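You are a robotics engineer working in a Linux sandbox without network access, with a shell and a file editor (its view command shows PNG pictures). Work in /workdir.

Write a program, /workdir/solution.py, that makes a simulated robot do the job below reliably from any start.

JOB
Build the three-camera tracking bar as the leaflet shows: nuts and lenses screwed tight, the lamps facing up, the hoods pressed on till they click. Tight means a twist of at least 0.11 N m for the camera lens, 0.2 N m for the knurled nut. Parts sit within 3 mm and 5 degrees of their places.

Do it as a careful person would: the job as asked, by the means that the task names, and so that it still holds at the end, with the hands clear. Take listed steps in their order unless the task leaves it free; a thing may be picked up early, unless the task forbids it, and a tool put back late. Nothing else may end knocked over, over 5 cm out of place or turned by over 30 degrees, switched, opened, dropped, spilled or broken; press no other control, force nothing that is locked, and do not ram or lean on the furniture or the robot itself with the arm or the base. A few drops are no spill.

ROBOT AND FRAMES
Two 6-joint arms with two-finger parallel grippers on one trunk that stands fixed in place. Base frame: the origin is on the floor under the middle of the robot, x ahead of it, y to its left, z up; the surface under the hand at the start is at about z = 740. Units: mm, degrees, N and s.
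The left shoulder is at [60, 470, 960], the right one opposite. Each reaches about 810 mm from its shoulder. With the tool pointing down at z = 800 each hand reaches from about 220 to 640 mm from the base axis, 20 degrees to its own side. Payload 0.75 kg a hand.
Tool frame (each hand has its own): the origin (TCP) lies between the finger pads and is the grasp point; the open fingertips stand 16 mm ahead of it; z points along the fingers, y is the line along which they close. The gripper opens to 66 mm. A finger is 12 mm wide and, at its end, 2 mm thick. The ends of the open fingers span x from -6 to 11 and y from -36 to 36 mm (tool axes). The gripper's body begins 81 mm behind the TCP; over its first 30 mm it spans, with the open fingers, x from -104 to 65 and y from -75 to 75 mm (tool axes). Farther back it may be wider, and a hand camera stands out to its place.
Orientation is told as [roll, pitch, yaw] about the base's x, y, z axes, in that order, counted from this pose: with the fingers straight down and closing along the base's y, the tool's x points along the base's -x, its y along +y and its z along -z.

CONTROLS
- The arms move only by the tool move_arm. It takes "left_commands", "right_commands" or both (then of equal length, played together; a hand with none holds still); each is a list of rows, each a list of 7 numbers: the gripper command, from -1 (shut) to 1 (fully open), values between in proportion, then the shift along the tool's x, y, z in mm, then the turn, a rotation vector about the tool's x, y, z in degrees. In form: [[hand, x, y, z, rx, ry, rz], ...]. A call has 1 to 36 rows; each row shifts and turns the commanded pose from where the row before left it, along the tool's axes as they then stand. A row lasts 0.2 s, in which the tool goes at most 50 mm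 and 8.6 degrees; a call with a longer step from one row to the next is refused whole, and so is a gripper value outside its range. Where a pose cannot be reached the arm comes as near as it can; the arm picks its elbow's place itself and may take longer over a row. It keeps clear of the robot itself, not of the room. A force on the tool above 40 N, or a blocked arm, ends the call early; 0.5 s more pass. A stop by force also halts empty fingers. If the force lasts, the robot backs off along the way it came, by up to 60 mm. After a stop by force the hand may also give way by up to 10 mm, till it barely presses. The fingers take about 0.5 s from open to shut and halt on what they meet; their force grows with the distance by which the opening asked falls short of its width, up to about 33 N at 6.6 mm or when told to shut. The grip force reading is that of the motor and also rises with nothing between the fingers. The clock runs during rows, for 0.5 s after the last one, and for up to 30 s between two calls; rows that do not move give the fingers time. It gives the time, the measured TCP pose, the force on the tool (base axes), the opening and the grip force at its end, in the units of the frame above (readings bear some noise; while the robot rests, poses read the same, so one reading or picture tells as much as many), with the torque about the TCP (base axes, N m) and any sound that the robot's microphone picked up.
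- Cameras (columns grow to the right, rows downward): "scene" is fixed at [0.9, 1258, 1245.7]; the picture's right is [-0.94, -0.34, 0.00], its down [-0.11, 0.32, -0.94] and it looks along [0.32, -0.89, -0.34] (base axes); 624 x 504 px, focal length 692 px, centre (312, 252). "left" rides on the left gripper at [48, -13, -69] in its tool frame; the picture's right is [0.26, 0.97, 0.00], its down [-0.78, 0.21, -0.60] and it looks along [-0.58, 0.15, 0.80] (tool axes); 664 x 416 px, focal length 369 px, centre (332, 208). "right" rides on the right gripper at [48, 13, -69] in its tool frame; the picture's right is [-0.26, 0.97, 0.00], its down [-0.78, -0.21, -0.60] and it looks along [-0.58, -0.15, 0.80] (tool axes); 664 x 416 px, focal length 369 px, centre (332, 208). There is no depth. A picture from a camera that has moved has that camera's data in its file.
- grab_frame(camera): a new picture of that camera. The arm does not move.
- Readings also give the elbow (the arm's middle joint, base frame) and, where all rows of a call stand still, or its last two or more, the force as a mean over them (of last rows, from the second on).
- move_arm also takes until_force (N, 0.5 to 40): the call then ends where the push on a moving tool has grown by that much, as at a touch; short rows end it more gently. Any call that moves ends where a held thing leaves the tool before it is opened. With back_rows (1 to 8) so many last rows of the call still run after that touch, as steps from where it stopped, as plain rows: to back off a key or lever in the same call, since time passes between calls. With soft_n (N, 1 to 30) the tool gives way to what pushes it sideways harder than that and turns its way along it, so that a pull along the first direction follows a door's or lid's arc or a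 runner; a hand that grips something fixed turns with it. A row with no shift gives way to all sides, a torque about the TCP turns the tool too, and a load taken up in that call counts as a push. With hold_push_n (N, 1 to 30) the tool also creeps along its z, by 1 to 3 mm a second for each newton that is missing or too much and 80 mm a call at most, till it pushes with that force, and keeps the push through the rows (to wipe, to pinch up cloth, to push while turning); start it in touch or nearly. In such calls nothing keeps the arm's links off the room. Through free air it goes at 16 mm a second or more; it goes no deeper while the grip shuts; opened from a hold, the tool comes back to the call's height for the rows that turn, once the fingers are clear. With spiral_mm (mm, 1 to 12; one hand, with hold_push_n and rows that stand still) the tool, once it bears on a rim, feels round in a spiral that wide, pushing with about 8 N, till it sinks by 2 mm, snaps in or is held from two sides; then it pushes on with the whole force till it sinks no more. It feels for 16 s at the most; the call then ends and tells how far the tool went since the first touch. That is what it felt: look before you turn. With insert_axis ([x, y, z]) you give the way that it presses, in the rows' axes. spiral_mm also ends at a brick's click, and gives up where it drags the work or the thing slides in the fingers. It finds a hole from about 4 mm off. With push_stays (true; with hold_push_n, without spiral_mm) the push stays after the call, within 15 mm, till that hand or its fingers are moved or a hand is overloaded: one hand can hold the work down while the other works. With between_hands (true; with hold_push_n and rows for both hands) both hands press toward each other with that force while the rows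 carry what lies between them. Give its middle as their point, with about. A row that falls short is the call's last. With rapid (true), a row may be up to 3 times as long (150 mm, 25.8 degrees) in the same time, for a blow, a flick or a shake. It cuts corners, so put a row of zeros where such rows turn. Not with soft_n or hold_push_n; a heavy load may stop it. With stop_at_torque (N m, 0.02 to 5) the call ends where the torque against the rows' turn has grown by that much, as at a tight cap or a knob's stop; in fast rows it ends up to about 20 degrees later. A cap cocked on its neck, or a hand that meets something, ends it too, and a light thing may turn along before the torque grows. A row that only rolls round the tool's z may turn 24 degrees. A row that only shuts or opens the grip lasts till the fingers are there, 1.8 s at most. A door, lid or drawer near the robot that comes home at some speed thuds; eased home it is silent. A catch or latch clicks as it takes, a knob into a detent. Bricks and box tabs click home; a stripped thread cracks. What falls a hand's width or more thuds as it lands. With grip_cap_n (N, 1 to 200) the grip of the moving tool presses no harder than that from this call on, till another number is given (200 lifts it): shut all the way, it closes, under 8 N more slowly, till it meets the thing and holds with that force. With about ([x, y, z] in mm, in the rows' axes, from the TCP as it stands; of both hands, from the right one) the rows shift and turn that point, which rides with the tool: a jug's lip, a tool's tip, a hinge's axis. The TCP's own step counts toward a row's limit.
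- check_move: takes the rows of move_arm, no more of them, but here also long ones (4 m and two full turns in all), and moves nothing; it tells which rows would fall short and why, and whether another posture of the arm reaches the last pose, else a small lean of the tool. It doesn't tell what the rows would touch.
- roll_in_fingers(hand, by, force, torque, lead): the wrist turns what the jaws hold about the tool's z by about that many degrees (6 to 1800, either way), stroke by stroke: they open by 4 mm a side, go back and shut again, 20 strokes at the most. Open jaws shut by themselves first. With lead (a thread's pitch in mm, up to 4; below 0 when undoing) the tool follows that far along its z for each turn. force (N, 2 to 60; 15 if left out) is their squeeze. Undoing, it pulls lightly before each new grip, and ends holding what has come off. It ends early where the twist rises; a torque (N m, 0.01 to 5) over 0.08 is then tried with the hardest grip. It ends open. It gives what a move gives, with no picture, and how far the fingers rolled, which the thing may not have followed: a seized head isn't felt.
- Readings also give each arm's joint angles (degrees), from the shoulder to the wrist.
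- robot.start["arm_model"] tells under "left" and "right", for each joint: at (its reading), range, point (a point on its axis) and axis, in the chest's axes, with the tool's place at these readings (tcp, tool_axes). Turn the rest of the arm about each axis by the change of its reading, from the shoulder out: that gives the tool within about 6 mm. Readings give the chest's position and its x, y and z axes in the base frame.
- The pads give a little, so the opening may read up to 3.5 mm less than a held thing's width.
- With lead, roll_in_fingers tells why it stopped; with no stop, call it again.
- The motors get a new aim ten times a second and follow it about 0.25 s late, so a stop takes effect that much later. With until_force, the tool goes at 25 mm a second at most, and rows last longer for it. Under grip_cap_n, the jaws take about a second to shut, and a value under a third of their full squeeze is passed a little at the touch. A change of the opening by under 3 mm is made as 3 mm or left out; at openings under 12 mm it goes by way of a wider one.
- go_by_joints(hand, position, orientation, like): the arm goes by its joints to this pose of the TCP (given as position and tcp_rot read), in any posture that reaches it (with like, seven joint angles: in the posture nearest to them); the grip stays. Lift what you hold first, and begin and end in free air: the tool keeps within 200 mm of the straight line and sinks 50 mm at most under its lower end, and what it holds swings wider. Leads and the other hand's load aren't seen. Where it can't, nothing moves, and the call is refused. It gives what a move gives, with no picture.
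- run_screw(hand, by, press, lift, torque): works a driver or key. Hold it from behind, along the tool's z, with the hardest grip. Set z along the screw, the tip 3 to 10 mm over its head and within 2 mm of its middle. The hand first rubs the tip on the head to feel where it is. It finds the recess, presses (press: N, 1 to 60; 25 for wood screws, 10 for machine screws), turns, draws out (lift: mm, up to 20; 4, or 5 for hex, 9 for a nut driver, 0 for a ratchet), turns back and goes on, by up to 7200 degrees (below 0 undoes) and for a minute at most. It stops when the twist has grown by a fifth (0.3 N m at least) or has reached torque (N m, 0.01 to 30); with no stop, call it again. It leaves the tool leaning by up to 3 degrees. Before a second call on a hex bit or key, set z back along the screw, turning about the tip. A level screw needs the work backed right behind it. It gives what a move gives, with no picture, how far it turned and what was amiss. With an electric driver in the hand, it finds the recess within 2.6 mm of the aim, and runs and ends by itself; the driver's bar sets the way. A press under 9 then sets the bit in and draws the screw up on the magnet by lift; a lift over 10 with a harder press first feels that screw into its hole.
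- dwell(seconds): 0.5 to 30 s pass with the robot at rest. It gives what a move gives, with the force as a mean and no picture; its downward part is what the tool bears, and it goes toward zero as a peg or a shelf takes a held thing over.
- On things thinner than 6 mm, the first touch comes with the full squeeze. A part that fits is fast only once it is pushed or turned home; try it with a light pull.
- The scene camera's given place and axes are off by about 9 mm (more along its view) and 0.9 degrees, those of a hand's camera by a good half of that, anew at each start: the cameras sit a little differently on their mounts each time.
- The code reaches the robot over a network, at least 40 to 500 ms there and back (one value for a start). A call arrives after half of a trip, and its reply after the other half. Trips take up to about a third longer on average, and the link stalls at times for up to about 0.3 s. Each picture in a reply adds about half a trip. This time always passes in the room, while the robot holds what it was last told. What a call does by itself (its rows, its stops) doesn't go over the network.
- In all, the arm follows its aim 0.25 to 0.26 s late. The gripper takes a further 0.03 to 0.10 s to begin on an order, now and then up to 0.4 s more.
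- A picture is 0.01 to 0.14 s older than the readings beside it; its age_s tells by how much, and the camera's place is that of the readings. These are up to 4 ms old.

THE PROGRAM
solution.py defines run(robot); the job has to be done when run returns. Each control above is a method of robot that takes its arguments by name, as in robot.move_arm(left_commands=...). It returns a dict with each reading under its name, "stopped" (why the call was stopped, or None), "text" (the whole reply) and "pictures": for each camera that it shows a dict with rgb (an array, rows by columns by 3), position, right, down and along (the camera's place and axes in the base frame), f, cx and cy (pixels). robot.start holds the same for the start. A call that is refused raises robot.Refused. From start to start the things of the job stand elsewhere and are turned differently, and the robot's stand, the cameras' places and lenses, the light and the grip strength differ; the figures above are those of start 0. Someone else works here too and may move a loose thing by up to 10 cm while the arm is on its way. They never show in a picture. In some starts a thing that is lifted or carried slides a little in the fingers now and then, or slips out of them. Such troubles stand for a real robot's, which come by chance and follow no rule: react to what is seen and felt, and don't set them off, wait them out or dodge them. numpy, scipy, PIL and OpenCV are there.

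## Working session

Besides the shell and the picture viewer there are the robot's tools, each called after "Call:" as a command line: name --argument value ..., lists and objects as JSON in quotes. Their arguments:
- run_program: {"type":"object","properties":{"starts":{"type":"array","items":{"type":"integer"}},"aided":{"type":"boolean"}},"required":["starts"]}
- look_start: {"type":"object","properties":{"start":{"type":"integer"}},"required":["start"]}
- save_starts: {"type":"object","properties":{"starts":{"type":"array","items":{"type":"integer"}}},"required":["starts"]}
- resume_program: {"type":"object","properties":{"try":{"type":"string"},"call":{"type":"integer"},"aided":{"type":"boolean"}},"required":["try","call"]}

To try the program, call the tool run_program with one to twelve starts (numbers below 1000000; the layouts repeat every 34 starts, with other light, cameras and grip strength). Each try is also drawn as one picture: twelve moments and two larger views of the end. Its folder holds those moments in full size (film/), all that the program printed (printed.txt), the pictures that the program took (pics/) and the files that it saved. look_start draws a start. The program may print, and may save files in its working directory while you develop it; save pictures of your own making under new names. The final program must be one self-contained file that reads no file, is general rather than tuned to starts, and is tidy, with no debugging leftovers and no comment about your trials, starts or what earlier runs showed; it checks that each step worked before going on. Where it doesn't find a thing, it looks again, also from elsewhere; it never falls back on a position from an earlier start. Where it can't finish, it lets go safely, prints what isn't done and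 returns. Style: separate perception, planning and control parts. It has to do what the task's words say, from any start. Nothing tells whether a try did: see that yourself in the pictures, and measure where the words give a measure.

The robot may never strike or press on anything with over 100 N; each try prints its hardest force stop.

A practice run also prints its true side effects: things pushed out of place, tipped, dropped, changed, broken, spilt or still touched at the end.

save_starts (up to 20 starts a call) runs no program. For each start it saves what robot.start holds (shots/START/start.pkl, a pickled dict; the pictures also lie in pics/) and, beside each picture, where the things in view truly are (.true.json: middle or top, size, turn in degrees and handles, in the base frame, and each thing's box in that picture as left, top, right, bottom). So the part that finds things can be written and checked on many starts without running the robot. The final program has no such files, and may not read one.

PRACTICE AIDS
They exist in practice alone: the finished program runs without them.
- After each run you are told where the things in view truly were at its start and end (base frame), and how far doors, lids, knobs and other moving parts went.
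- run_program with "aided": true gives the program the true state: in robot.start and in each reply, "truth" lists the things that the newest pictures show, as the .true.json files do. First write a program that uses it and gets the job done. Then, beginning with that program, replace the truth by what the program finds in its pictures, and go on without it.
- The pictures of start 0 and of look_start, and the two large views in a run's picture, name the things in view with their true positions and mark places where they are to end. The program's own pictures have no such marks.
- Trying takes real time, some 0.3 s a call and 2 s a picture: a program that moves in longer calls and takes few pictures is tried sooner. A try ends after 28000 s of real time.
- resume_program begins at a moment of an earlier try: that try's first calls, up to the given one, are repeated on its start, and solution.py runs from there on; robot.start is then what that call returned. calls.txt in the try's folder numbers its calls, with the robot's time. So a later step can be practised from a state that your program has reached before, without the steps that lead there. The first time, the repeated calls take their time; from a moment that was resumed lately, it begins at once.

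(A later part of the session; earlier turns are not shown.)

```bash
cd /workdir; cat src/g_plan.py
```

```text
from f_world import *
# ======================================================================================
# Planning: the leaflet's steps
# ======================================================================================


class Slot:
    """The place of one part on the bar.

    Heights are those of the part's foot over the chassis's: at approach it is clear of everything, at
    entry it meets its counterpart, at landing it rests under a light push, and at seat it is home.
    A part that has to be screwed or pressed home is gripped for it with the TCP at the height grip.
    A threaded one takes so many turns and needs that twist.
    """

    def __init__(self, kind, x, approach, entry, landing, seat, grip=None, turns=0.0, twist=0.0):
        self.kind, self.x, self.grip, self.turns, self.twist = kind, x, grip, turns, twist
        self.approach, self.entry, self.landing, self.seat = approach, entry, landing, seat
        self.begun = False           # whether a part may be partly screwed on

    def pose(self, bar, height=0.0):
        return bar.pose @ shift(self.x, 0, height)

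    def tool(self, bar, held, rotation, height):
        """The tool's pose, turned about as given, that has the held part over the slot at this height."""
        goal, period = self.pose(bar, height), self.kind.period
        part = goal[:3, :3].T @ rotation @ held[:3, :3]
        part = turn_between(part[:, 2], Z) @ part
        if period:
            part = turn_about(Z, round(heading(part[:, 0]) / period) * period)
        return goal @ frame(part) @ inverse(held)

    def height_of(self, bar, part):
        return (inverse(self.pose(bar)) @ part.pose)[2, 3]

    def holds(self, bar, part):
        """Whether the part has gone in as far as a push takes it."""
        pose, period = inverse(self.pose(bar)) @ part.pose, self.kind.period
        askew = max(angle_between(pose[:3, 2], Z), abs(wrap(heading(pose[:3, 0]), period)) if period else 0)
        aside, high = np.linalg.norm(pose[:2, 3]), pose[2, 3] - self.landing
        if part.kind is not self.kind:
            return False
        if self.begun:
            return aside < 8 and askew < 20
        return aside < 2.8 and askew < (1.2 if part.kind.long else 5) and high < (4.5 if self.kind is NUT else 2.8)


def leaflet():
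    """The slots of each step, in the order of building."""
    return [[Slot(CAMERA, x, 40, 19.7, 11, 11) for x in STATIONS],
            [Slot(COVER, 0, 78, 30, 11, 11)],
            [Slot(NUT, x, 80, 60, 51, 44, grip=66, turns=6.5, twist=0.2) for x in STUDS],
            [Slot(LENS, x, 68, 48, 44, 41, grip=69, turns=3.2, twist=0.11) for x in STATIONS],
            [Slot(RING, x, 95, 75, 45, 44) for x in STATIONS],
            [Slot(HOOD, x, 92, 54, 46, 44, grip=75) for x in STATIONS]]


# ======================================================================================
# Planning: grasps, places, routes and views
# ======================================================================================

FULL_OPENING = 66.0
PAD_MIDDLE = 3.5                     # along the tool's x
MAX_STRETCH = 585.0                  # of the arm, from shoulder to wrist
BACK, BACK_SLOPE = 690.0, 0.4        # the leaflet and its carton stand behind this, leaning back
TRUNK = Box((364, 1400), 0, 820)     # the robot keeps its hands out of this
STAND_OFF = 45.0                     # how far the hand stays back to look at a thing
FRONT = 362.0                        # from here on, if not before, the table bears a part
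UPRIGHT_SPAN = 581.0                 # how far from the shoulder the hand can stand upright over the bar
LEANS = (0, 10, 20, 30, 40, 50)
RIGHTING_LEANS = ((-30, 45), (-40, 45), (-20, 45), (45, -30), (45, -40), (45, -20))

# What the long things are dragged by: measures for the fingers, and the pose at the +x end.
POCKET = Kind("pocket", 0, None, None, 41.7, 19.7, 12.5, period=180), frame(turn_about(Z, 90), (160, 0, 0))
WEB = Kind("web", 0, None, None, 30.5, 42, 24, period=180), frame(turn_about(Z, 90), (190, 0, 0))
COVER_END = Kind("cover end", 0, None, None, 57.8, 44, 24, period=180), shift(x=190)


def finger_spheres(opening):
    """Spheres (x, y, z, radius) in the tool frame that stand for the fingers."""
    tips, roots = FINGER_HULLS[0].reshape(2, 4, 3)
    rings = [tips + part * (roots - tips) for part in (0, 0.1, 0.2, 0.35, 0.5, 0.7, 1)]
    points = np.vstack(rings + [(ring + np.roll(ring, 1, 0))[1::2] / 2 for ring in rings] + [FINGER_HULLS[1]])
    points = np.vstack([(points + opening / 2 * Y) * (1, side, 1) for side in (-1, 1)])
    return np.c_[points, np.zeros(len(points))]


def hand_spheres(arm, opening):
    body = itertools.product(np.linspace(-96, 57, 9), np.linspace(-67, 67, 8), (-89, -125), (12,))
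    camera = np.r_[carry(arm.calibration.mount, -8 * Z), 20]
    return np.vstack([finger_spheres(opening), list(body), camera, (0, 0, -170, 60), (0, 0, -230, 60)])


def part_spheres(part, held):
    points = part.shape.points[::2]
    return np.c_[carry(held, points), np.zeros(len(points))]


def view_pose(arm, target, distance, yaw, lean):
    """The tool's pose from which the hand camera sees the target between the fingers."""
    rotation = hand_axes(yaw, lean)
    way = rotation @ unit((-0.33, 0.08 * arm.sign, 0.94))
    return frame(rotation, target - distance * way - rotation @ arm.calibration.mount[:3, 3])


def rest_pose(arm):
    return frame(hand_axes(0), (330, 450 * arm.sign, 930))


def bearing(arm, place):
    return heading(place - arm.chain.shoulder)


def span(arm, places):
    return np.linalg.norm(places[..., :2] - arm.chain.shoulder[:2], axis=-1)


def strain(arm, tool):
    """A cost for poses near the end of the arm's reach, or with the wrist turned far round."""
    away = abs(wrap(heading(tool[:3, 1]) - 90 - bearing(arm, tool[:3, 3])))
    return 0.5 * max(0.0, arm.chain.stretch(tool) - 555) + 0.05 * away


class Grasp:
    """A way to take a thing by a handle (a small part is its own). held is the thing's pose in the tool frame.

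    With twist, the fingers meet it askew by that angle, which is good enough for dragging it.
    """

    def __init__(self, arm, thing, handle, yaw, lean, twist=0.0):
        self.arm, self.thing, self.lean, self.twist, self.width = arm, thing, lean, twist, handle.kind.width
        self.opening = FULL_OPENING if twist else min(FULL_OPENING, self.width + 15)
        rotation, kind = hand_axes(yaw + twist, lean), handle.kind
        height = kind.width if handle.lying else kind.height
        tip = max(3.5, height / 2 - 10) if handle.lying else kind.tip
        position = handle.middle - rotation @ (PAD_MIDDLE, 0, 17.2 - min(9, (height - tip) / 2))
        position[2] = handle.middle[2] - height / 2 + tip - (FINGER_HULLS[0][:2] @ rotation.T)[:, 2].min()
        self.origin, self.planned = thing.at(thing.levelled()), frame(rotation, position)
        self.held = inverse(self.planned) @ self.origin.pose
        self.cost = 0.6 * abs(lean) + 2 * abs(twist) + strain(arm, self.planned)

    def tool(self):
        """The tool's pose for the thing as last seen."""
        return self.thing.levelled() @ inverse(self.held)

    def held_from(self, tool):
        """The thing's pose in the tool frame once the fingers have closed on it at this pose."""
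        return shift(y=(inverse(self.tool()) @ tool)[1, 3]) @ inverse(tool) @ self.thing.levelled()


class Move:
    """A grasp, and the tool's pose at the end: the thing is carried there, perhaps into a slot, or dragged."""

    def __init__(self, grasp, tool, slot=None, drags=False):
        self.grasp, self.tool, self.slot, self.drags = grasp, tool, slot, drags


def resting_tool(part, held, rotation, spot):
    """The tool's pose, turned as given, at which the held part touches the table over the spot."""
    pose = frame(rotation) @ held
    lowest = min(carry(pose, body.corners())[:, 2].min() for body, _ in part.shape.solids)
    middle = part.at(pose).middle
    return frame(rotation, (spot[0] - middle[0], spot[1] - middle[1], TABLE - min(lowest, pose[2, 3])))


class Planner:
    """Chooses how to take things, where to put them, and the ways between. It moves nothing."""

    def __init__(self, world, arms):
        self.world, self.arms = world, arms
        self.views, self.failed = [], []

    # Room and reach

    @property
    def front(self):
        return min(FRONT, self.world.nearest_x)

    def room(self, tool, spheres, but=None, back=BACK):
        """The least gap between the spheres and everything around. Finger tips may come near the table."""
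        points, radii = carry(tool, spheres[:, :3]), spheres[:, 3]
        heights, back = points[:, 2] - TABLE, max(back, tool[0, 3] + 35)
        gaps = [heights + 8 * (radii == 0), (back + BACK_SLOPE * heights - points[:, 0]) * 0.93, TRUNK.distance(points)]
        gaps += [thing.distance(points) for thing in self.world.things
                 if (but is None or thing is not but.original) and thing.distance(tool[None, :3, 3])[0] < 260]
        return (np.min(gaps, axis=0) - radii).min()

    def possible(self, arm, tool, spheres, but=None, margin=4.0):
        return (arm.chain.stretch(tool) <= MAX_STRETCH and self.room(tool, spheres, but) >= margin
                and all(arm.posture(tool @ shift(z=-back)) is not None for back in (0, STAND_OFF)))

    def lifted(self, arm, tool, spheres, height):
        """The pose above this one that has all spheres that high, drawn in if the arm is too short for it."""
        lowest = (carry(tool, spheres[:, :3])[:, 2] - spheres[:, 3]).min()
        tool = moved(tool, max(0.0, TABLE + height - lowest) * Z)
        return moved(tool, -max(0.0, arm.chain.stretch(tool) - MAX_STRETCH - 10) * level(bearing(arm, tool[:3, 3])))

    def route(self, arm, goal, joints, spheres, but=None):
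        """The lowest free way to a goal, as postures: over the start, perhaps a detour, and over the goal."""
        options, back = [], max(arm.pose[0, 3], goal[0, 3]) + 35
        for detour in ([], [arm.posture(rest_pose(arm))]):
            for height in (100, 130) if self.world.missing() else (50, 75, 100, 130):
                postures = [arm.joints_for(self.lifted(arm, arm.pose, spheres, height), arm.joints), *detour,
                            arm.joints_for(self.lifted(arm, goal, spheres, height), joints)]
                room = np.inf
                for a, b in zip(postures, postures[1:]):
                    weighted = np.abs(b - a) @ (600, 600, 400, 250, 250, 130)
                    for posture in np.linspace(a, b, 2 + int(weighted / 25)):
                        tool = arm.calibration.tool(posture)
                        lowest = carry(tool, spheres[:, :3])[:, 2].min() - TABLE
                        room = min(room, lowest, self.room(tool, spheres, but, max(BACK, back)))
                if room > 17:
                    return postures
                options.append((room, postures))
        return max(options, key=lambda option: option[0])[1]

    # Grasps

    def grasps(self, part, leans=LEANS, twists=(0,), arms=None, facing=None):
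        """The best free grasp for each arm and lean, cheapest first."""
        if part.lying:
            yaws = heading(part.pose[:3, 2]) + np.array([0, 180])
        else:
            yaws = heading(part.pose[:3, 0]) + np.arange(0, 360, part.kind.period or 15)
            twists = twists if part.kind.period == 90 else (0,)
        found = []
        for arm, lean in itertools.product(arms or self.arms, leans):
            if span(arm, part.middle) < MAX_STRETCH + 10 + WRIST_TO_TCP * np.sin(np.radians(abs(lean))):
                found += self.first_free([Grasp(arm, part, part, yaw, lean, twist) for twist in twists
                                          for yaw in (yaws if facing is None else [facing(lean)])])
        return sorted(found, key=lambda grasp: grasp.cost)

    def doubt(self, grasp):
        """A cost for grasps like those that have failed lately."""
        return 30 * sum(old.arm is grasp.arm and old.thing.kind is grasp.thing.kind
                        and np.abs(step_of(inverse(old.planned) @ grasp.planned) / np.repeat([60, 0.16], 3)).max() < 1
                        for old in self.failed)

    def first_free(self, grasps):
        for grasp in grasps:
            grasp.cost += self.doubt(grasp)
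        for margin in (9.0, 4.0):
            for grasp in sorted(grasps, key=lambda grasp: grasp.cost):
                if self.possible(grasp.arm, grasp.planned, hand_spheres(grasp.arm, grasp.opening), grasp.thing, margin):
                    grasp.cost += 3 * (9 - margin)
                    return [grasp]
        return []

    # Moves of one part

    def fitting(self, part, slot):
        """Takes an upright part straight to its slot."""
        bar = self.world.bar
        if part.tilt > 45:
            return None
        for grasp in self.grasps(part, (20, 30) if part.kind.long else LEANS[:3]):
            arm, spheres = grasp.arm, hand_spheres(grasp.arm, grasp.opening)
            yaws = [-90 * arm.sign] if part.kind.long else range(-180, 180, part.kind.period or 15)
            tools = [slot.tool(bar, grasp.held, hand_axes(yaw, grasp.lean), slot.landing) for yaw in yaws]
            for tool in sorted(tools, key=lambda tool: strain(arm, tool) + 0.1 * abs(wrap(heading(tool[:3, 1]) - 90))):
                if (self.possible(arm, tool, spheres[spheres[:, 2] < 8], part, 3.0)
                        and arm.chain.stretch(moved(tool, (slot.approach - slot.landing) * Z)) < MAX_STRETCH + 10):
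                    return Move(grasp, tool, slot)
        return None

    def righting_ways(self, part):
        """To stand a lying part up, the hand leans one way to take it and the other way to set it down."""
        top, ways = heading(part.pose[:3, 2]), []
        for before, after in RIGHTING_LEANS if part.lying else ():
            for grasp in self.grasps(part, (before,), facing=lambda lean: top + 180 * (lean > 0)):
                grasp.cost += 2.0 * abs(75 - abs(after - before)) - 0.6 * abs(before) + 20 * (before > 0)
                ways.append((grasp, after))
        return ways

    def moving(self, part, server, **wishes):
        """Sets a part down elsewhere: upright if that can be done, else resting as it does now."""
        return (self.best_move(part, self.righting_ways(part), server, **wishes)
                or self.best_move(part, [(grasp, grasp.lean) for grasp in self.grasps(part)], server, **wishes)
                or self.pulling(part))

    def pulling(self, part):
        """Drags a part that can't be taken squarely a little way toward the arm."""
        for grasp in self.grasps(part, twists=(-40, -28, -15, 15, 28, 40)):
            for length, away in itertools.product((60, 40, 25), (0, 30, -30, 60, -60)):
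                goal = moved(grasp.origin.pose, -length * level(bearing(grasp.arm, part.middle) + away))
                if self.can_drag(grasp, goal) and all(self.is_free(twin, 6) for twin in self.sweep(part, goal)[1:]):
                    return Move(grasp, goal @ inverse(grasp.held), drags=True)
        return None

    def best_move(self, part, ways, server, then=None, keep_off=(), aside=False):
        """The cheapest of the ways (a grasp and the lean at the end) to a free spot that suits the arm server.

        then tells whether the part would stand well there; aside prefers spots away from the middle.
        """
        spots = np.array([(x, y, TABLE + 8) for x in np.arange(self.front, 620, 15)
                          for y in range(-460, 461, 20)])
        others = [thing for thing in self.world.things if thing is not part.original] + list(keep_off)
        gaps = np.min([thing.distance(spots) for thing in others], axis=0) - part.radius
        reach = span(server, spots)
        ways_gone = np.linalg.norm(spots - part.middle, axis=1)
        costs = (1.2 * np.maximum(0, 45 - gaps) + 0.6 * np.maximum(0, reach - 550) + 0.3 * np.maximum(0, 330 - reach)
                 + 0.04 * ways_gone
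                 + 0.3 * aside * np.maximum(0, 320 - np.abs(spots[:, 1])))
        options = []
        for grasp, lean in ways:
            near = span(grasp.arm, spots) < MAX_STRETCH - 5 + WRIST_TO_TCP * np.sin(np.radians(abs(lean)))
            cost = costs + grasp.cost + 0.4 * np.maximum(0, span(grasp.arm, spots) - 3.3 * abs(lean) - 555)
            options += [(cost[i], grasp, lean, spots[i]) for i in np.flatnonzero(near & (gaps > 8) & (ways_gone > 60 * aside))]
        fallback = None
        for _, grasp, lean, spot in sorted(options, key=lambda option: option[0])[:120]:
            for tool in itertools.islice(self.set_downs(grasp, lean, spot), 9 if part.lying else 2):
                result = part.at(part.at(tool @ grasp.held).levelled())
                if self.righting_ways(result) if result.lying else then is None or then(result):
                    return Move(grasp, tool)
                if fallback is None and (result.lying != part.lying or np.linalg.norm(spot - part.middle) > 60):
                    fallback = Move(grasp, tool)
        return fallback

    def set_downs(self, grasp, lean, spot):
        arm, spheres = grasp.arm, hand_spheres(grasp.arm, grasp.opening)
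        tools = [resting_tool(grasp.thing, grasp.held, hand_axes(yaw, lean), spot) for yaw in range(0, 360, 20)]
        for tool in sorted(tools, key=lambda tool: strain(arm, tool)):
            if self.possible(arm, tool, spheres, grasp.thing, 8.0):
                yield tool

    def stowing(self, grasp, held):
        """The tool's pose that puts a held part back down, as near as may be to where it came from."""
        part, origin = grasp.thing, grasp.origin
        spots = origin.middle + np.array([(x, y, 0) for x in range(-120, 121, 20) for y in range(-200, 201, 20)])
        spheres = hand_spheres(grasp.arm, grasp.opening)
        for spot in sorted(spots, key=lambda spot: np.linalg.norm(spot - origin.middle)):
            tool = resting_tool(part, held, origin.pose[:3, :3] @ grasp.held[:3, :3].T, spot)
            if (spot[0] > self.front - 5 and self.is_free(part.at(tool @ held), 12)
                    and self.possible(grasp.arm, tool, spheres, part)):
                return tool
        return origin.pose @ inverse(held)

    def is_free(self, part, margin):
        points = carry(part.pose, part.shape.points)
        return all(thing.distance(points).min() > margin for thing in self.world.things if thing is not part.original)

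    def server(self, slot):
        """The arm that can stand upright over a slot."""
        return min(self.arms, key=lambda arm: span(arm, slot.pose(self.world.bar)[:3, 3]))

    def fetching(self, slots):
        """The next move toward filling one of the slots, the hardest first."""
        parts = self.world.loose(slots[0].kind)
        if parts[0].kind is COVER:
            return self.fitting(parts[0], slots[0]) or self.dragging(parts[0], self.cover_goal(parts[0], slots[0]))
        slot = max(slots, key=lambda slot: abs(slot.x) / 100 + min(span(self.server(slot), part.middle) for part in parts))
        parts.sort(key=lambda part: span(self.server(slot), part.middle))
        for part in parts:
            move = self.fitting(part, slot)
            if move:
                return move
        for part in parts:
            move = self.moving(part, self.server(slot), then=lambda result: self.fitting(result, slot))
            if move:
                return move
        return self.clearing(self.neighbours(parts[0]), parts[:1])

    def neighbours(self, thing):
        others = [part for part in self.world.parts if not part.kind.long and part is not thing]
        return sorted(others, key=lambda part: thing.distance(part.middle[None])[0])[:3]

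    def clearing(self, parts, keep_off):
        """A move that takes one of these parts away from those things."""
        for part in parts:
            move = self.moving(part, self.arms[0 if part.middle[1] > 0 else 1], keep_off=keep_off, aside=True)
            if move:
                return move
        return None

    # Dragging the long things

    def sweep(self, thing, goal):
        """The thing at poses along its straight way to the goal."""
        count = 2 + int(np.linalg.norm(goal[:3, 3] - thing.pose[:3, 3]) / 25)
        return [thing.at(between(thing.pose, goal, part)) for part in np.linspace(0, 1, count)]

    def in_the_way(self, thing, goal):
        sweep, found = self.sweep(thing, goal), []
        for part in self.world.parts:
            gaps = [twin.distance(np.r_[part.middle[:2], TABLE + 8][None])[0] - part.radius for twin in sweep]
            if not part.kind.long and min(gaps) < min(14, gaps[0] - 1):
                found.append(part)
        return found

    def bar_goal(self):
        """Where the bar has to go, or None if it may stay.

        One arm or the other must stand upright over each slot, and parts pass from arm to arm in front of it.
        """
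        def suits(pose, spare):
            places = carry(pose, np.outer(STATIONS + STUDS, X))
            return (np.min([span(arm, places) for arm in self.arms], axis=0).max() < UPRIGHT_SPAN - spare
                    and pose[0, 3] > self.front + 65 + spare and abs(pose[0, 0]) < 0.15)

        bar = self.world.bar
        if suits(bar.pose, 0):
            return None
        goals = [on_table(x, y, 90 * np.sign(bar.pose[1, 0])) for x in range(377, 440, 10) for y in (-120, -40, 40, 120)]
        return min((goal for goal in goals if suits(goal, 8)), key=lambda goal: self.effort(bar, goal))

    def effort(self, thing, goal):
        return np.linalg.norm(goal[:3, 3] - thing.pose[:3, 3]) + 150 * len(self.in_the_way(thing, goal))

    def cover_goal(self, cover, slot):
        """The nearest place behind the bar from which the cover can be fitted."""
        goals = [on_table(self.world.bar.pose[0, 3] + x, y, 90 * np.sign(cover.pose[1, 0]))
                 for x in range(90, 171, 20) for y in range(-240, 241, 20)]
        goals = [goal for goal in goals if min(span(arm, goal[:3, 3]) for arm in self.arms) < MAX_STRETCH + 50]
        goals.sort(key=lambda goal: self.effort(cover, goal))
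        return next((goal for goal in goals if self.fitting(cover.at(goal), slot)), goals[0])

    def can_drag(self, grasp, goal):
        spheres = hand_spheres(grasp.arm, grasp.opening)
        return all(self.possible(grasp.arm, twin.pose @ inverse(grasp.held), spheres, grasp.thing)
                   for twin in self.sweep(grasp.thing, goal))

    def dragging(self, thing, goal):
        """Clears the way of a long thing, or if it is clear, drags it all or half of the way.

        It swings round as it is dragged, so it is taken by the end that has farther to go.
        """
        blockers = self.in_the_way(thing, goal)
        kind, offset = WEB if thing.kind is COVER else COVER_END if self.world.fitted_count(COVER) else POCKET
        grasps = []
        for end, arm, facing, lean in itertools.product((0, 180), self.arms, (0, 180), LEANS):
            handle, there = (pose @ frame(turn_about(Z, end)) @ offset for pose in (thing.levelled(), goal))
            grasps.append(Grasp(arm, thing, Thing(kind, handle), heading(handle[:3, 0]) + facing, lean))
            grasps[-1].cost += self.doubt(grasps[-1]) - 3 * np.linalg.norm((there - handle)[:2, 3])
        for share in () if blockers else (1.0, 0.5):
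            end = between(thing.pose, moved(goal, (thing.pose[2, 3] - TABLE) * Z), share)
            for grasp in sorted(grasps, key=lambda grasp: grasp.cost):
                if self.can_drag(grasp, end):
                    return Move(grasp, end @ inverse(grasp.held), drags=True)
        return self.clearing(blockers or self.neighbours(thing), self.sweep(thing, goal))

    # Views

    def calibration_view(self, arm, middle, number):
        """One of a few unlike views of the chassis, leaning out as far as it takes to reach it."""
        aside, distance, yaw, lean = ((60, 380, -10, 5), (90, 230, -45, 0), (130, 200, 15, 0), (110, 300, -20, -15),
                                      (40, 400, -50, 30))[number]
        for extra in range(0, 45, 3):
            tool = view_pose(arm, middle + arm.sign * (aside + extra) * Y, distance, arm.sign * yaw, lean + extra)
            if self.possible(arm, tool, hand_spheres(arm, FULL_OPENING), margin=20):
                return tool
        return None

    def watching_view(self, arm):
        """A view of the arm's own half of the bar, out of the way of the other hand over its middle."""
        target = self.world.bar.pose[:3, 3] + (0, 90 * arm.sign, 35)
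        for yaw, lean in itertools.product((40, 25, 55), (20, 30, 10)):
            tool = view_pose(arm, target, 230, -arm.sign * yaw, lean)
            if self.possible(arm, tool, hand_spheres(arm, FULL_OPENING), margin=15):
                break
        return tool

    def list_views(self, arm, picture):
        """Lists where this arm can look from and which cells it then sees, given one of its pictures."""
        for x, y, away, lean in itertools.product((320, 430, 540, 660), (-30, 120, 270, 410, 540), (-30, 30), (-15, 5, 25)):
            target = np.array([x, arm.sign * y, TABLE + 10])
            tool = view_pose(arm, target, 300, bearing(arm, target) + away, lean)
            if tool[0, 3] < 560 and arm.chain.stretch(tool) < MAX_STRETCH and arm.posture(tool) is not None:
                self.views.append((arm, tool, self.world.in_view(picture, tool @ arm.calibration.mount)))

    def best_view(self, weights):
        """The arm and pose that show most of the cells that weigh most. A view just taken counts less."""
        def worth(view):
            arm, tool, cells = view
            way = np.linalg.norm(tool[:3, 3] - arm.pose[:3, 3])
            return weights[cells].sum() * (0.3 if way < 30 else 1 / (1 + way / 2000))
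        return max((view for view in self.views if not view[0].load), key=worth)[:2]
```

```bash
cd /workdir; cat src/h_arm.py
```

```text
from g_plan import *
# ======================================================================================
# Control: the arms
# ======================================================================================

ROW_SHIFT, ROW_TURN, ROW_ROLL, ROWS_PER_CALL = 46.0, 8.0, 23.9, 36
FRICTION_BAND = np.radians([0.33, 0.62, 0.36, 0.08, 0.03, 0.1])       # how far each joint trails its aim
STIFFNESS = np.degrees([1200, 3600, 3300, 1200, 1200, 500])           # of each joint, N mm per radian
FULL_GRIP = 200
SHOULDER = 1                 # of the joints
SIDEWAYS = [0, 1, 5]         # of a six-vector: what leaves the height and the tilt alone


class Setback(Exception):
    """A step did not go as planned; the job looks again and tries anew."""


def eased(length):
    """Fractions of a way that takes length rows at full speed, with a gentle start and end."""
    count = max(2, int(np.ceil(length)) + 3)
    speeds = np.minimum(np.minimum(np.arange(count) + 1.0, np.arange(count, 0, -1) - 0.5) / 2.5, 1.0)
    return np.cumsum(speeds) / speeds.sum()


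def rows_between(a, b, speed=ROW_SHIFT, swing=ROW_TURN):
    step = step_of(inverse(a) @ b)
    return max(np.linalg.norm(step[:3]) / speed, np.degrees(np.linalg.norm(step[3:])) / swing)


class Arm:
    """One arm with its hand and camera. Poses are true poses: the calibration is applied here.

    A joint only moves once its aim leads it by more than its friction band, so every move is
    planned as a path of joint angles, one for each row, and each joint's aim is put ahead by that band.
    """

    def __init__(self, rig, side):
        start = rig.robot.start
        self.rig, self.side, self.sign = rig, side, 1 if side == "left" else -1
        self.chain = Chain(start["arm_model"][side], frame(np.transpose(start["chest axes"]), start["chest position"]))
        self.read(start)
        mount = inverse(self.chain.pose(self.joints)) @ camera_pose(start["pictures"][side])
        self.calibration = Calibration(self.chain, mount)
        self.aim, self.grip = self.joints, FULL_OPENING
        self.load, self.held = None, None        # the part carried, and its pose in the tool frame

    def read(self, reply):
        told = frame(orientation(*reply[self.side + "_tcp_rot"]), reply[self.side + "_position"])
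        self.joints = self.chain.nearest(told, self.chain.angles(reply[self.side + "_joint angles"]))
        self.opening = reply[self.side + "_opening"]
        self.twist = -told[:3, 2] @ reply[self.side + "_moment"]

    @property
    def pose(self):
        return self.calibration.tool(self.joints)

    @property
    def other(self):
        return self.rig.arms[self.sign > 0]

    @property
    def focus(self):
        """The point of the tool frame that has to be exact: the foot of the part carried, else the TCP."""
        return self.held[:3, 3] if self.load else np.zeros(3)

    @property
    def jacobian(self):
        """How the joints move the focus and turn the tool."""
        pose, jacobian = self.chain.pose_and_jacobian(self.joints + self.calibration.offsets)
        jacobian[:3] += np.cross(jacobian[3:].T, pose[:3, :3] @ self.focus).T
        return jacobian

    def gap(self, goal):
        """The shift of the focus and the turn, in the base's axes, that take the tool to a pose."""
        now = self.pose
        return np.r_[carry(goal, self.focus) - carry(now, self.focus), rotvec_of(goal[:3, :3] @ now[:3, :3].T)]

    def posture(self, pose):
        joints = self.chain.posture(pose)
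        return None if joints is None else joints - self.calibration.offsets

    def joints_for(self, pose, near):
        return self.chain.nearest(pose, near + self.calibration.offsets) - self.calibration.offsets

    def look(self):
        shot = self.rig.robot.grab_frame(camera=self.side)["pictures"][self.side]
        self.joints = self.chain.nearest(camera_pose(shot) @ inverse(self.calibration.given_mount), self.joints)
        hulls = [hull for arm in self.rig.arms for hull in finger_hulls(arm.pose, arm.opening)]
        return Picture(shot, self.pose @ self.calibration.mount, hulls + [carry(self.other.pose, HAND_HULL)])

    # Paths and rows

    def line(self, joints, goal, speed=ROW_SHIFT, swing=ROW_TURN):
        path, start = [joints], self.calibration.tool(joints)
        for part in eased(rows_between(start, goal, speed, swing)):
            path.append(self.joints_for(between(start, goal, part), path[-1]))
        return path[1:]

    def arc(self, start, goal):
        marks = [self.chain.pose(joints) for joints in np.linspace(start, goal, 9)]
        length = 8 * max(rows_between(a, b) for a, b in zip(marks, marks[1:]))
        return [start + part * (goal - start) for part in eased(length)]

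    def aims(self, path):
        """The aims that draw the joints along a path against their friction."""
        lead, passed, aims = np.clip(self.aim - self.joints, -FRICTION_BAND, FRICTION_BAND), self.joints, []
        for joints in path:
            moves = np.abs(joints - passed) > np.radians(0.03)
            lead = np.where(moves, np.sign(joints - passed) * FRICTION_BAND, lead)
            passed = np.where(moves, joints, passed)
            aims.append(joints + lead)
        return aims

    def play(self, aims, **options):
        steps, before = [], self.chain.pose(self.aim)
        for aim in aims:
            pose = self.chain.pose(aim)
            marks = [between(before, pose, part) for part in np.linspace(0, 1, int(rows_between(before, pose, 49, 8.5)) + 2)]
            steps += [step_of(inverse(a) @ b) for a, b in zip(marks, marks[1:])]
            before = pose
        stopped = self.send([(*step[:3], *np.degrees(step[3:])) for step in steps], aims[-1], **options)
        if stopped:
            raise Setback(stopped)

    def send(self, steps, aim, **options):
        """Sends the steps that lead to this aim, and returns why they were stopped, if they were."""
        rows = np.c_[np.full(len(steps), 2 * self.grip / FULL_OPENING - 1), steps].tolist()
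        for first in range(0, len(rows), ROWS_PER_CALL):
            stopped = self.rig.move(**{self.side + "_commands": rows[first:first + ROWS_PER_CALL]}, **options)
            if stopped:
                self.aim = self.joints
                return stopped
        self.aim = aim
        return None

    def follow(self, path, free=True):
        """Goes along a path. In free air no joint then is farther from its aim than its band."""
        self.play(self.aims(path + path[-1:]))
        if free:
            self.aim = self.joints + np.clip(self.aim - self.joints, -FRICTION_BAND, FRICTION_BAND)

    # Moves

    def glide(self, goal, speed=ROW_SHIFT, swing=ROW_TURN, free=True):
        self.follow(self.line(self.joints, goal, speed, swing), free)

    def wrist_step(self, x, y, yaw):
        """The turn of the wrist's joints that shifts the tool sideways and turns it about the vertical."""
        return np.r_[np.zeros(3), np.linalg.lstsq(self.jacobian[SIDEWAYS, 3:], (x, y, yaw), rcond=None)[0]]

    def settle(self, goal, within=0.5, tries=5):
        """Brings the tool to a nearby pose. The big joints move in jerks, so the wrist does the last bit."""
        for _ in range(tries):
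            gap, jacobian = self.gap(goal), self.jacobian
            step = self.wrist_step(*gap[SIDEWAYS])
            left = gap - jacobian @ step
            if abs(left[2]) > 2.5 or np.linalg.norm(left[3:]) > np.radians(1.1):
                step = self.joints_for(goal, self.joints) - self.joints
            elif np.linalg.norm(gap[:2]) < within and abs(gap[5]) < np.radians(0.7 * within):
                return
            length = rows_between(self.pose, self.calibration.tool(self.joints + 0.85 * step), 5, 2) - 1
            self.follow([self.joints + 0.85 * part * step for part in eased(length)])

    def sink(self, goal, stride, force):
        """Lowers the tool to a pose under it by the shoulder alone, while the wrist keeps it over that pose.

        It stops where it is held up with about that force. True if it has got there.
        """
        heights = [np.inf] * 3
        for _ in range(30):
            gap, jacobian = self.gap(goal), self.jacobian
            lever, lead = -jacobian[2, SHOULDER], self.aim[SHOULDER] - self.joints[SHOULDER]
            push = max(0.0, lead - FRICTION_BAND[SHOULDER]) * STIFFNESS[SHOULDER] / lever
            if gap[2] > -1.2 or push > force or heights[-3] + gap[2] < 0.7:
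                break
            heights.append(-gap[2])
            step = np.eye(6)[SHOULDER] * min(stride if push < 2 else 3, max(2, 0.5 - gap[2])) / lever
            step += self.wrist_step(*(gap - jacobian @ step * (0.7 if push < 2 else 0.3))[SIDEWAYS])
            aim = self.joints + step + np.sign(step) * FRICTION_BAND - push * jacobian[2] / STIFFNESS
            self.ease_to(aim, 3 + int(stride / 5))
        return self.gap(goal)[2] > -2.2

    def haul(self, goal):
        """Drags what the fingers hold to a pose, and pulls harder for as long as it lags."""
        self.glide(goal, speed=12, swing=1.5, free=False)
        for _ in range(4):
            lag = self.gap(goal)[:3] * (1, 1, 0)
            if np.linalg.norm(lag) < 3:
                return
            step = self.joints_for(moved(self.pose, unit(lag) * min(12, np.linalg.norm(lag))), self.joints) - self.joints
            self.ease_to(self.aim + 0.9 * step, 5)

    def ease_to(self, aim, rows):
        self.play([self.aim + part * (aim - self.aim) for part in np.arange(1, rows + 1) / rows])

    def pressing_aim(self, force):
        """The aim at which the tool, held up where it is, pushes straight down with that force."""
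        torques = -force * self.jacobian[2]
        return self.joints + torques / STIFFNESS + FRICTION_BAND * np.clip(torques / (60 * force), -1, 1)

    def press(self, force):
        self.ease_to(self.pressing_aim(force), 5)

    def wiggle(self, goal, force, radius, lever):
        """Presses and feels round the place over a pose for a hole, turning to and fro by as much at that lever."""
        aim = self.pressing_aim(force) + self.wrist_step(*self.gap(goal)[SIDEWAYS].clip(-3, 3))
        angles = np.linspace(0, 4 * np.pi, 17)
        sizes = radius * np.minimum(1, np.minimum(angles, angles[::-1]) / 1.5)
        self.play([aim + size * self.wrist_step(np.cos(angle), np.sin(angle), np.sin(2.5 * angle) / lever)
                   for angle, size in zip(angles, sizes)])

    def relax(self):
        """Takes the push off the tool."""
        self.play([(self.aim + self.joints) / 2, self.joints])

    @property
    def roll(self):
        """The last joint's angle in degrees, counted the way that screws in."""
        return self.chain.handedness * np.degrees(self.joints[5])

    def roll_to(self, angle, rate=ROW_ROLL, **options):
        """Turns the last joint to this roll. True if it was stopped."""
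        by = angle - self.chain.handedness * np.degrees(self.aim[5])
        count = int(abs(by) / rate) + 1
        steps = [(0, 0, 0, 0, 0, by / count)] * count + [(0,) * 6]
        return bool(self.send(steps, np.r_[self.aim[:5], self.chain.handedness * np.radians(angle)], **options))

    def open_to(self, opening):
        self.grip = min(opening, FULL_OPENING)
        self.play([self.aim] * 3)

    def close(self, force=FULL_GRIP):
        self.grip = 0.0
        self.play([self.aim] * 5, grip_cap_n=force)


class Rig:
    """The robot with both of its arms, and what its microphone has heard."""

    def __init__(self, robot):
        self.robot, self.heard = robot, ""
        self.arms = Arm(self, "left"), Arm(self, "right")

    def move(self, **arguments):
        try:
            reply = self.robot.move_arm(**arguments)
        except self.robot.Refused as refusal:
            raise Setback(f"a move was refused: {refusal}") from refusal
        for arm in self.arms:
            arm.read(reply)
        self.heard += " ".join(line for line in reply["text"].splitlines() if line.startswith("heard"))
        return reply["stopped"] or next((name for name in reply if "out of reach" in name), None)
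```

```bash
cd /workdir; cat src/i_skills.py src/j_job.py
```

```text
from h_arm import *
# ======================================================================================
# Control: handling the parts, checked by sight and touch
# ======================================================================================

STROKE = 160.0           # of the wrist, either way, when screwing


class Skills:
    def __init__(self, rig, world, planner):
        self.rig, self.world, self.planner = rig, world, planner
        self.grasp = None            # of the part that is carried

    # Seeing

    @property
    def holder(self):
        return next((arm for arm in self.rig.arms if arm.load), None)

    def look(self, arm, *needed):
        """Brings the world up to date from a picture, which has to show the needed things."""
        self.check_load()
        picture, holder = arm.look(), self.holder
        load = holder and holder.load
        if load:
            load.pose = holder.pose @ holder.held
            if holder is arm or load in needed:
                self.measure_load(holder, picture, 0.6 if holder is arm else 3)
        self.world.notice(picture, load)
        for thing in needed:
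            if not (thing.fresh and thing in self.world.things):
                if thing in self.world.things and thing is not load:
                    self.world.lose(thing)
                raise Setback(f"the {thing.kind.name} is not seen where it should be")

    def measure_load(self, arm, picture, play):
        """Finds how the part sits in the fingers, in which it may have slid or swung; play is the doubt across them."""
        part, tool, fits = arm.load, arm.pose, []
        hiders = self.world.in_front(picture, part)
        for mm, degrees, slide in ((2.5, 5, 0), (6, 15, 10)):
            fits.append(sight(picture, part.shape, part.pose, spread((mm, play, mm), (1, degrees, 1)),
                              tool[:3, :3], slide, hiders))
            if fits[-1].support > 0.85:
                break
        fit = max(fits, key=lambda fit: fit.support)
        part.fresh = fit.support > GOOD_SUPPORT
        if part.fresh:
            part.pose, arm.held = fit.pose, inverse(tool) @ fit.pose

    def check_load(self):
        arm = self.holder
        if arm and arm.opening < self.grasp.width - 8:
            part, arm.load = arm.load, None
            self.world.lose(part.at(arm.pose @ arm.held))
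            raise Setback(f"the {part.kind.name} has slipped out of the fingers")

    # Getting about

    def travel(self, arm, goal):
        self.park(arm.other)
        self.go(arm, goal)

    def park(self, arm):
        if np.linalg.norm(arm.pose[:3, 3] - rest_pose(arm)[:3, 3]) > 40:
            self.go(arm, rest_pose(arm))

    def go(self, arm, goal):
        joints = arm.posture(goal)
        if joints is None:
            raise Setback("a pose is out of reach")
        spheres = hand_spheres(arm, arm.opening if arm.load else max(arm.grip, arm.opening))
        if arm.load:
            spheres = np.vstack([spheres, part_spheres(arm.load, arm.held)])
        postures = self.planner.route(arm, goal, joints, spheres, arm.load)
        path = arm.line(arm.joints, arm.calibration.tool(postures[0])) if (postures[0] != arm.joints).any() else []
        for start, end in zip(postures, postures[1:]):
            path += arm.arc(start, end)
        if rows_between(arm.calibration.tool(path[-1]), goal) > 0.02:
            path += arm.line(path[-1], goal, speed=25)
        arm.follow(path)
        self.check_load()

    def view(self, arm, tool):
        arm.grip = FULL_OPENING
        self.travel(arm, tool)
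        self.look(arm)

    # Taking and leaving

    def take(self, grasp):
        """Closes the fingers on a thing, and returns its pose in the tool frame."""
        arm, planned, name = grasp.arm, grasp.planned, grasp.thing.kind.name
        arm.grip = min(FULL_OPENING, grasp.opening + 10)
        self.travel(arm, planned @ shift(z=-STAND_OFF))
        self.look(arm, grasp.thing)
        tool = grasp.tool()
        if (rows_between(planned, tool, 20, 15) > 1 or arm.chain.stretch(tool) > MAX_STRETCH + 10
                or self.planner.room(tool, hand_spheres(arm, grasp.opening), grasp.thing) < 1):
            raise Setback(f"the {name} lies otherwise than planned for")
        arm.grip = grasp.opening
        path = arm.line(arm.joints, tool @ shift(z=8 - STAND_OFF), speed=10)
        arm.follow(path + arm.line(path[-1], tool, speed=10))
        arm.settle(tool, 1.2, 4)
        held = grasp.held_from(arm.pose)
        arm.close()
        if not -5 < arm.opening - grasp.width < 3 + abs(grasp.twist) / 2:
            self.let_go(arm)
            raise Setback(f"the fingers did not close on the {name} as they should")
        return held

    def make(self, move):
        grasp, arm = move.grasp, move.grasp.arm
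        held = self.take(grasp)
        if move.drags:
            return self.drag(arm, grasp.thing, held, move.tool @ grasp.held)
        arm.load, arm.held, self.grasp = grasp.thing, held, grasp
        arm.glide(moved(arm.pose, 30 * Z), speed=15)
        if move.slot:
            return self.insert(arm, move.slot, move.tool[:3, :3])
        return self.put_down(arm, move.tool)

    def let_go(self, arm):
        arm.relax()
        arm.open_to(max(arm.opening + 16, 46))
        if arm.load:
            arm.load.pose, arm.load = arm.pose @ arm.held, None
        arm.glide(arm.pose @ shift(z=-STAND_OFF), speed=20)

    def put_down(self, arm, tool):
        """Sets the part on the table under this pose, where a light push also lays it flat."""
        part = arm.load
        spot = part.at(tool @ arm.held).middle
        self.travel(arm, moved(tool, 25 * Z))
        self.look(arm)
        tool = resting_tool(part, arm.held, tool[:3, :3], spot)
        if not self.planner.is_free(part.at(tool @ arm.held), 3):
            raise Setback(f"the place for the {part.kind.name} is not free")
        arm.glide(tool, speed=5, free=False)
        arm.press(3)
        self.let_go(arm)
        part.pose = part.kind.resting(part.middle, heading(part.pose[:3, 2]), 90) if part.lying else part.levelled()
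        self.look(arm, part)

    def drag(self, arm, thing, held, goal):
        arm.haul(goal @ inverse(held))
        thing.pose = arm.pose @ held
        self.let_go(arm)
        self.look(arm, thing)

    # Fitting

    def insert(self, arm, slot, rotation):
        """Brings the part over its slot by sight, lowers it in, and lets go once it is seen to be in.

        The cover hides the chassis from the hand that holds it, so the other hand watches.
        """
        part, bar, watcher = arm.load, self.world.bar, arm

        def tool(height):
            return slot.tool(bar, arm.held, rotation, height)

        if part.kind.long:
            watcher = arm.other
            self.go(watcher, self.planner.watching_view(watcher))
            self.look(watcher, bar)
        self.go(arm, tool(slot.approach))
        for _ in range(4):
            self.align(arm, watcher, slot, tool)
            self.lower(arm, slot, tool)
            self.look(watcher, bar, part)
            if slot.holds(bar, part):
                self.let_go(arm)
                return self.look(watcher, bar, part)
            arm.relax()
            arm.glide(moved(arm.pose, max(8, slot.entry + 14 - slot.height_of(bar, part)) * Z), speed=6)
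        raise Setback(f"the {part.kind.name} does not go in")

    def align(self, arm, watcher, slot, tool):
        """Brings the part to a little over its entry, till a picture shows it there."""
        part, bar = arm.load, self.world.bar
        spheres = hand_spheres(arm, self.grasp.opening)
        for attempt in range(4):
            self.look(watcher, bar, part)
            goal = tool(slot.entry + 7)
            if arm.posture(goal) is None or self.planner.room(tool(slot.landing), spheres[spheres[:, 2] < 8], part) < 0:
                raise Setback(f"the {part.kind.name} sits too askew in the fingers")
            gap = np.abs(carry(goal @ arm.held, part.shape.points) - carry(part.pose, part.shape.points)).max(0)
            if attempt and gap[:2].max() < 1.5 and gap[2] < 5:
                return
            arm.settle(goal, 0.8)

    def lower(self, arm, slot, tool):
        """Lowers the part, in short strides past its entry and then to its landing, and wiggles it if it is held up."""
        for height, stride in ((max(slot.entry - 4, slot.landing), 3), (slot.landing, 10)):
            radii = [1.5, 2.5]
            while not arm.sink(tool(height), stride, 4):
                if not radii:
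                    return
                arm.wiggle(tool(height), 3, radii.pop(0), 200 if arm.load.kind.long else 40)
        arm.press(4)

    def fasten(self, part, slot):
        """Screws or presses home a part that rests in its slot, with the hand upright over it."""
        arm, bar = self.planner.server(slot), self.world.bar
        over = slot.pose(bar, slot.grip + 35)[:3, 3]
        arm.grip = min(FULL_OPENING, part.kind.width + 20)
        self.travel(arm, frame(hand_axes(bearing(arm, over)), over))
        self.look(arm, bar, part)
        if not slot.holds(bar, part):
            raise Setback(f"the {part.kind.name} does not rest in its place")
        arm.glide(self.upright_over(arm, part, slot, 0 if slot.turns else PAD_MIDDLE), speed=8)
        if slot.turns:
            slot.begun = True
            self.screw(arm, part, slot)
        else:
            self.click(arm, part, slot)
        self.let_go(arm)
        part.pose = moved(part.pose, (slot.seat - slot.height_of(bar, part)) * Z)
        self.look(arm, bar, part)
        if slot.height_of(bar, part) > slot.seat + 2.5:
            raise Setback(f"the {part.kind.name} is not home")

    def upright_over(self, arm, part, slot, pad):
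        """The tool's pose, upright and rolled as it is now, with the part's axis at that x between the pads."""
        rotation = turn_between(arm.pose[:3, 2], -Z) @ arm.pose[:3, :3]
        return frame(rotation, (*part.middle[:2], TABLE + slot.grip)) @ shift(x=-pad)

    def grip_upright(self, arm, part, slot, pad, force):
        """Closes the fingers on a part in its slot."""
        arm.settle(self.upright_over(arm, part, slot, pad), 0.8, 3)
        arm.close(force)
        if abs(arm.opening - part.kind.width + 1) > 3:
            raise Setback(f"the fingers did not close on the {part.kind.name} as they should")

    def click(self, arm, part, slot):
        self.grip_upright(arm, part, slot, PAD_MIDDLE, FULL_GRIP)
        for force in (8, 15, 21, 27, 32):
            if "snap" in self.rig.heard or "click" in self.rig.heard:
                return
            arm.press(force)
        if "snap" not in self.rig.heard:
            raise Setback(f"the {part.kind.name} did not click")

    def screw(self, arm, part, slot):
        """Runs the part down in light strokes till it binds, then tightens it.

        The wrist's own friction changes with its angle, so the tightening is first gone through with the hand open.
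        """
        opening, strokes, friction, bound = arm.grip, int(slot.turns * 180 / STROKE) + 1, None, False
        for stroke in range(2 * strokes + 5):
            arm.roll_to(-STROKE)
            if bound and friction is None:
                friction = np.array(list(self.twists(arm)))
                arm.roll_to(-STROKE)
            if bound or stroke % 3 == 0:
                if not (self.world.confirm(arm.look(), part) and part.fresh):
                    raise Setback(f"the {part.kind.name} is not seen on the bar")
            self.grip_upright(arm, part, slot, *((PAD_MIDDLE, FULL_GRIP) if bound else (1.5, 20)))
            arm.press(3)
            if bound:
                twist = self.tighten(arm, slot, friction)
                if twist > 1.2 * slot.twist:
                    return
                bound = twist > 0.5 * slot.twist + 0.03
            else:
                bound = arm.roll_to(STROKE, 16, stop_at_torque=0.12) or stroke >= strokes
            arm.relax()
            arm.open_to(opening)
        raise Setback(f"the {part.kind.name} does not get tight")

    def twists(self, arm):
        """Rolls on from the start of a stroke in small steps, and gives the twist after each."""
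        for angle in range(4, 37, 4):
            if arm.roll_to(angle - STROKE):
                return
            yield arm.twist

    def tighten(self, arm, slot, friction):
        """Turns on till the twist is well over what is asked or the grip gives. Returns the twist reached."""
        width, twists = arm.opening, [0.0, 0.0, 0.0]
        for twist, idle in zip(self.twists(arm), friction):
            twists.append(twist - idle)
            if np.mean(twists[-3:]) > 1.4 * slot.twist + 0.04 or arm.opening < width - 2:
                break
        return np.convolve(twists, np.ones(3) / 3, "valid").max()

    def recover(self, arm):
        """Gets a hand clear after a setback. A part that it carries stays in it."""
        if arm.load:
            self.check_load()
            arm.relax()
        elif arm.grip == 0:
            self.let_go(arm)
from i_skills import *
# ======================================================================================
# The job
# ======================================================================================

PATIENCE = 30            # views without finding anything new
MOVES_PER_SLOT = 24


class Stuck(Exception):
    """The job can't be finished."""


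class Job:
    def __init__(self, robot):
        self.rig, self.world = Rig(robot), World()
        self.planner = Planner(self.world, self.rig.arms)
        self.skills = Skills(self.rig, self.world, self.planner)
        self.steps, self.views_left = leaflet(), PATIENCE

    def calibrate(self):
        """Learns each arm's errors from its finger tips and from unlike views of the chassis."""
        calibrations, kept = [arm.calibration for arm in self.rig.arms], []
        middle, place = None, 0
        for arm in self.rig.arms:
            calibration = arm.calibration
            for number in range(15):
                if number >= 5 and len(calibration.sightings) >= 4:
                    break
                guess = np.array([490, (0, 180, -180)[number % 3], TABLE + 10])
                tool = self.planner.calibration_view(arm, guess if middle is None else middle,
                                                     number % 5 if calibration.sightings else 4 * (number % 2))
                if tool is None:
                    continue
                self.skills.travel(arm, tool)
                picture = arm.look()
                if len(calibration.finger_fits) < 3:
                    calibration.finger_fits += filter(None, [find_fingers(picture, calibration.given_mount, arm.opening)])
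                    calibrate([calibration])
                    picture.free = ~picture.placed(arm.pose @ calibration.mount).covered(finger_hulls(arm.pose, arm.opening), 5)
                fit = find_chassis(picture)
                if fit and fit.count > 250:
                    seen = (picture.pose @ fit.pose)[:3, 3] + 10 * Z
                    place += bool(calibration.sightings and np.linalg.norm(seen - middle) > 30)
                    calibration.sightings.append((arm.joints, fit, place))
                    calibrate([calibration])
                    middle = (arm.pose @ calibration.mount @ fit.pose)[:3, 3] + 10 * Z
                kept.append((calibration, arm.joints, picture))
            if not (calibration.sightings and calibration.finger_fits):
                raise Stuck(f"the {arm.side} camera finds no chassis")
            self.planner.list_views(arm, picture)
        calibrate(calibrations)
        for calibration, joints, picture in kept:
            self.world.notice(picture.placed(calibration.tool(joints) @ calibration.mount))

    def build(self):
        for slots in self.steps:
            self.world.open_slots, moves = [slot for slot in slots if slot not in self.world.fitted], 0
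            while self.world.open_slots:
                try:
                    moves += self.advance(self.world.open_slots)
                except Setback as setback:
                    moves += 1
                    print(f"Trying anew: {setback}.")
                    self.recover()
                if moves > MOVES_PER_SLOT * (len(slots) + 1):
                    raise Stuck("too many tries")

    def recover(self):
        for arm in self.rig.arms:
            try:
                self.skills.recover(arm)
            except Setback as setback:
                print(f"While getting the {arm.side} hand clear: {setback}.")

    def advance(self, slots):
        """Does the next thing that the state of the table calls for. Returns the number of moves made."""
        world, planner, skills, kind = self.world, self.planner, self.skills, slots[0].kind
        bar, holder = world.bar, skills.holder
        placed = [(part, slot) for slot in slots for part in world.loose(kind)
                  if bar.pose is not None and slot.holds(bar, part)]
        if holder and bar.pose is not None:
            skills.put_down(holder, planner.stowing(skills.grasp, holder.held))
        elif placed and not placed[0][1].grip:
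            self.record(*placed[0])
        elif placed and planner.bar_goal() is None:
            skills.fasten(*placed[0])
            self.record(*placed[0])
        elif world.missing() and self.views_left:
            self.search()
            return 0
        elif bar.pose is None or not world.loose(kind):
            raise Stuck(f"no {'chassis' if bar.pose is None else kind.name} is found")
        elif (goal := planner.bar_goal()) is not None:
            self.make(planner.dragging(bar, goal))
        else:
            self.make(planner.fetching(slots))
        self.views_left = PATIENCE
        return 1

    def search(self):
        known = len(self.world.things)
        self.views_left -= 1
        self.skills.view(*self.planner.best_view(self.world.unsearched))
        if len(self.world.things) > known:
            self.views_left = max(self.views_left, PATIENCE // 2)

    def record(self, part, slot):
        self.world.fit(part, slot)
        self.rig.heard, self.planner.failed = "", []

    def make(self, move):
        if move is None:
            raise Stuck("no part can be taken as the things lie")
        self.planner.failed.append(move.grasp)
        self.skills.make(move)
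        self.planner.failed.pop()

    def finish(self):
        """Leaves nothing in the hands, takes them away, and tells what isn't done."""
        for arm in self.rig.arms:
            try:
                if arm.load:
                    self.skills.put_down(arm, self.planner.stowing(self.skills.grasp, arm.held))
                self.skills.park(arm)
            except Setback as setback:
                print(f"While taking the {arm.side} hand away: {setback}.")
        left = [slot.kind.name for slots in self.steps for slot in slots if slot not in self.world.fitted]
        print("Not fitted: " + ", ".join(left) + "." if left else "The tracking bar is built.")


def run(robot):
    job = Job(robot)
    try:
        job.calibrate()
        job.build()
    except (Stuck, Setback) as reason:
        print(f"Giving up: {reason}.")
        job.recover()
    job.finish()
```

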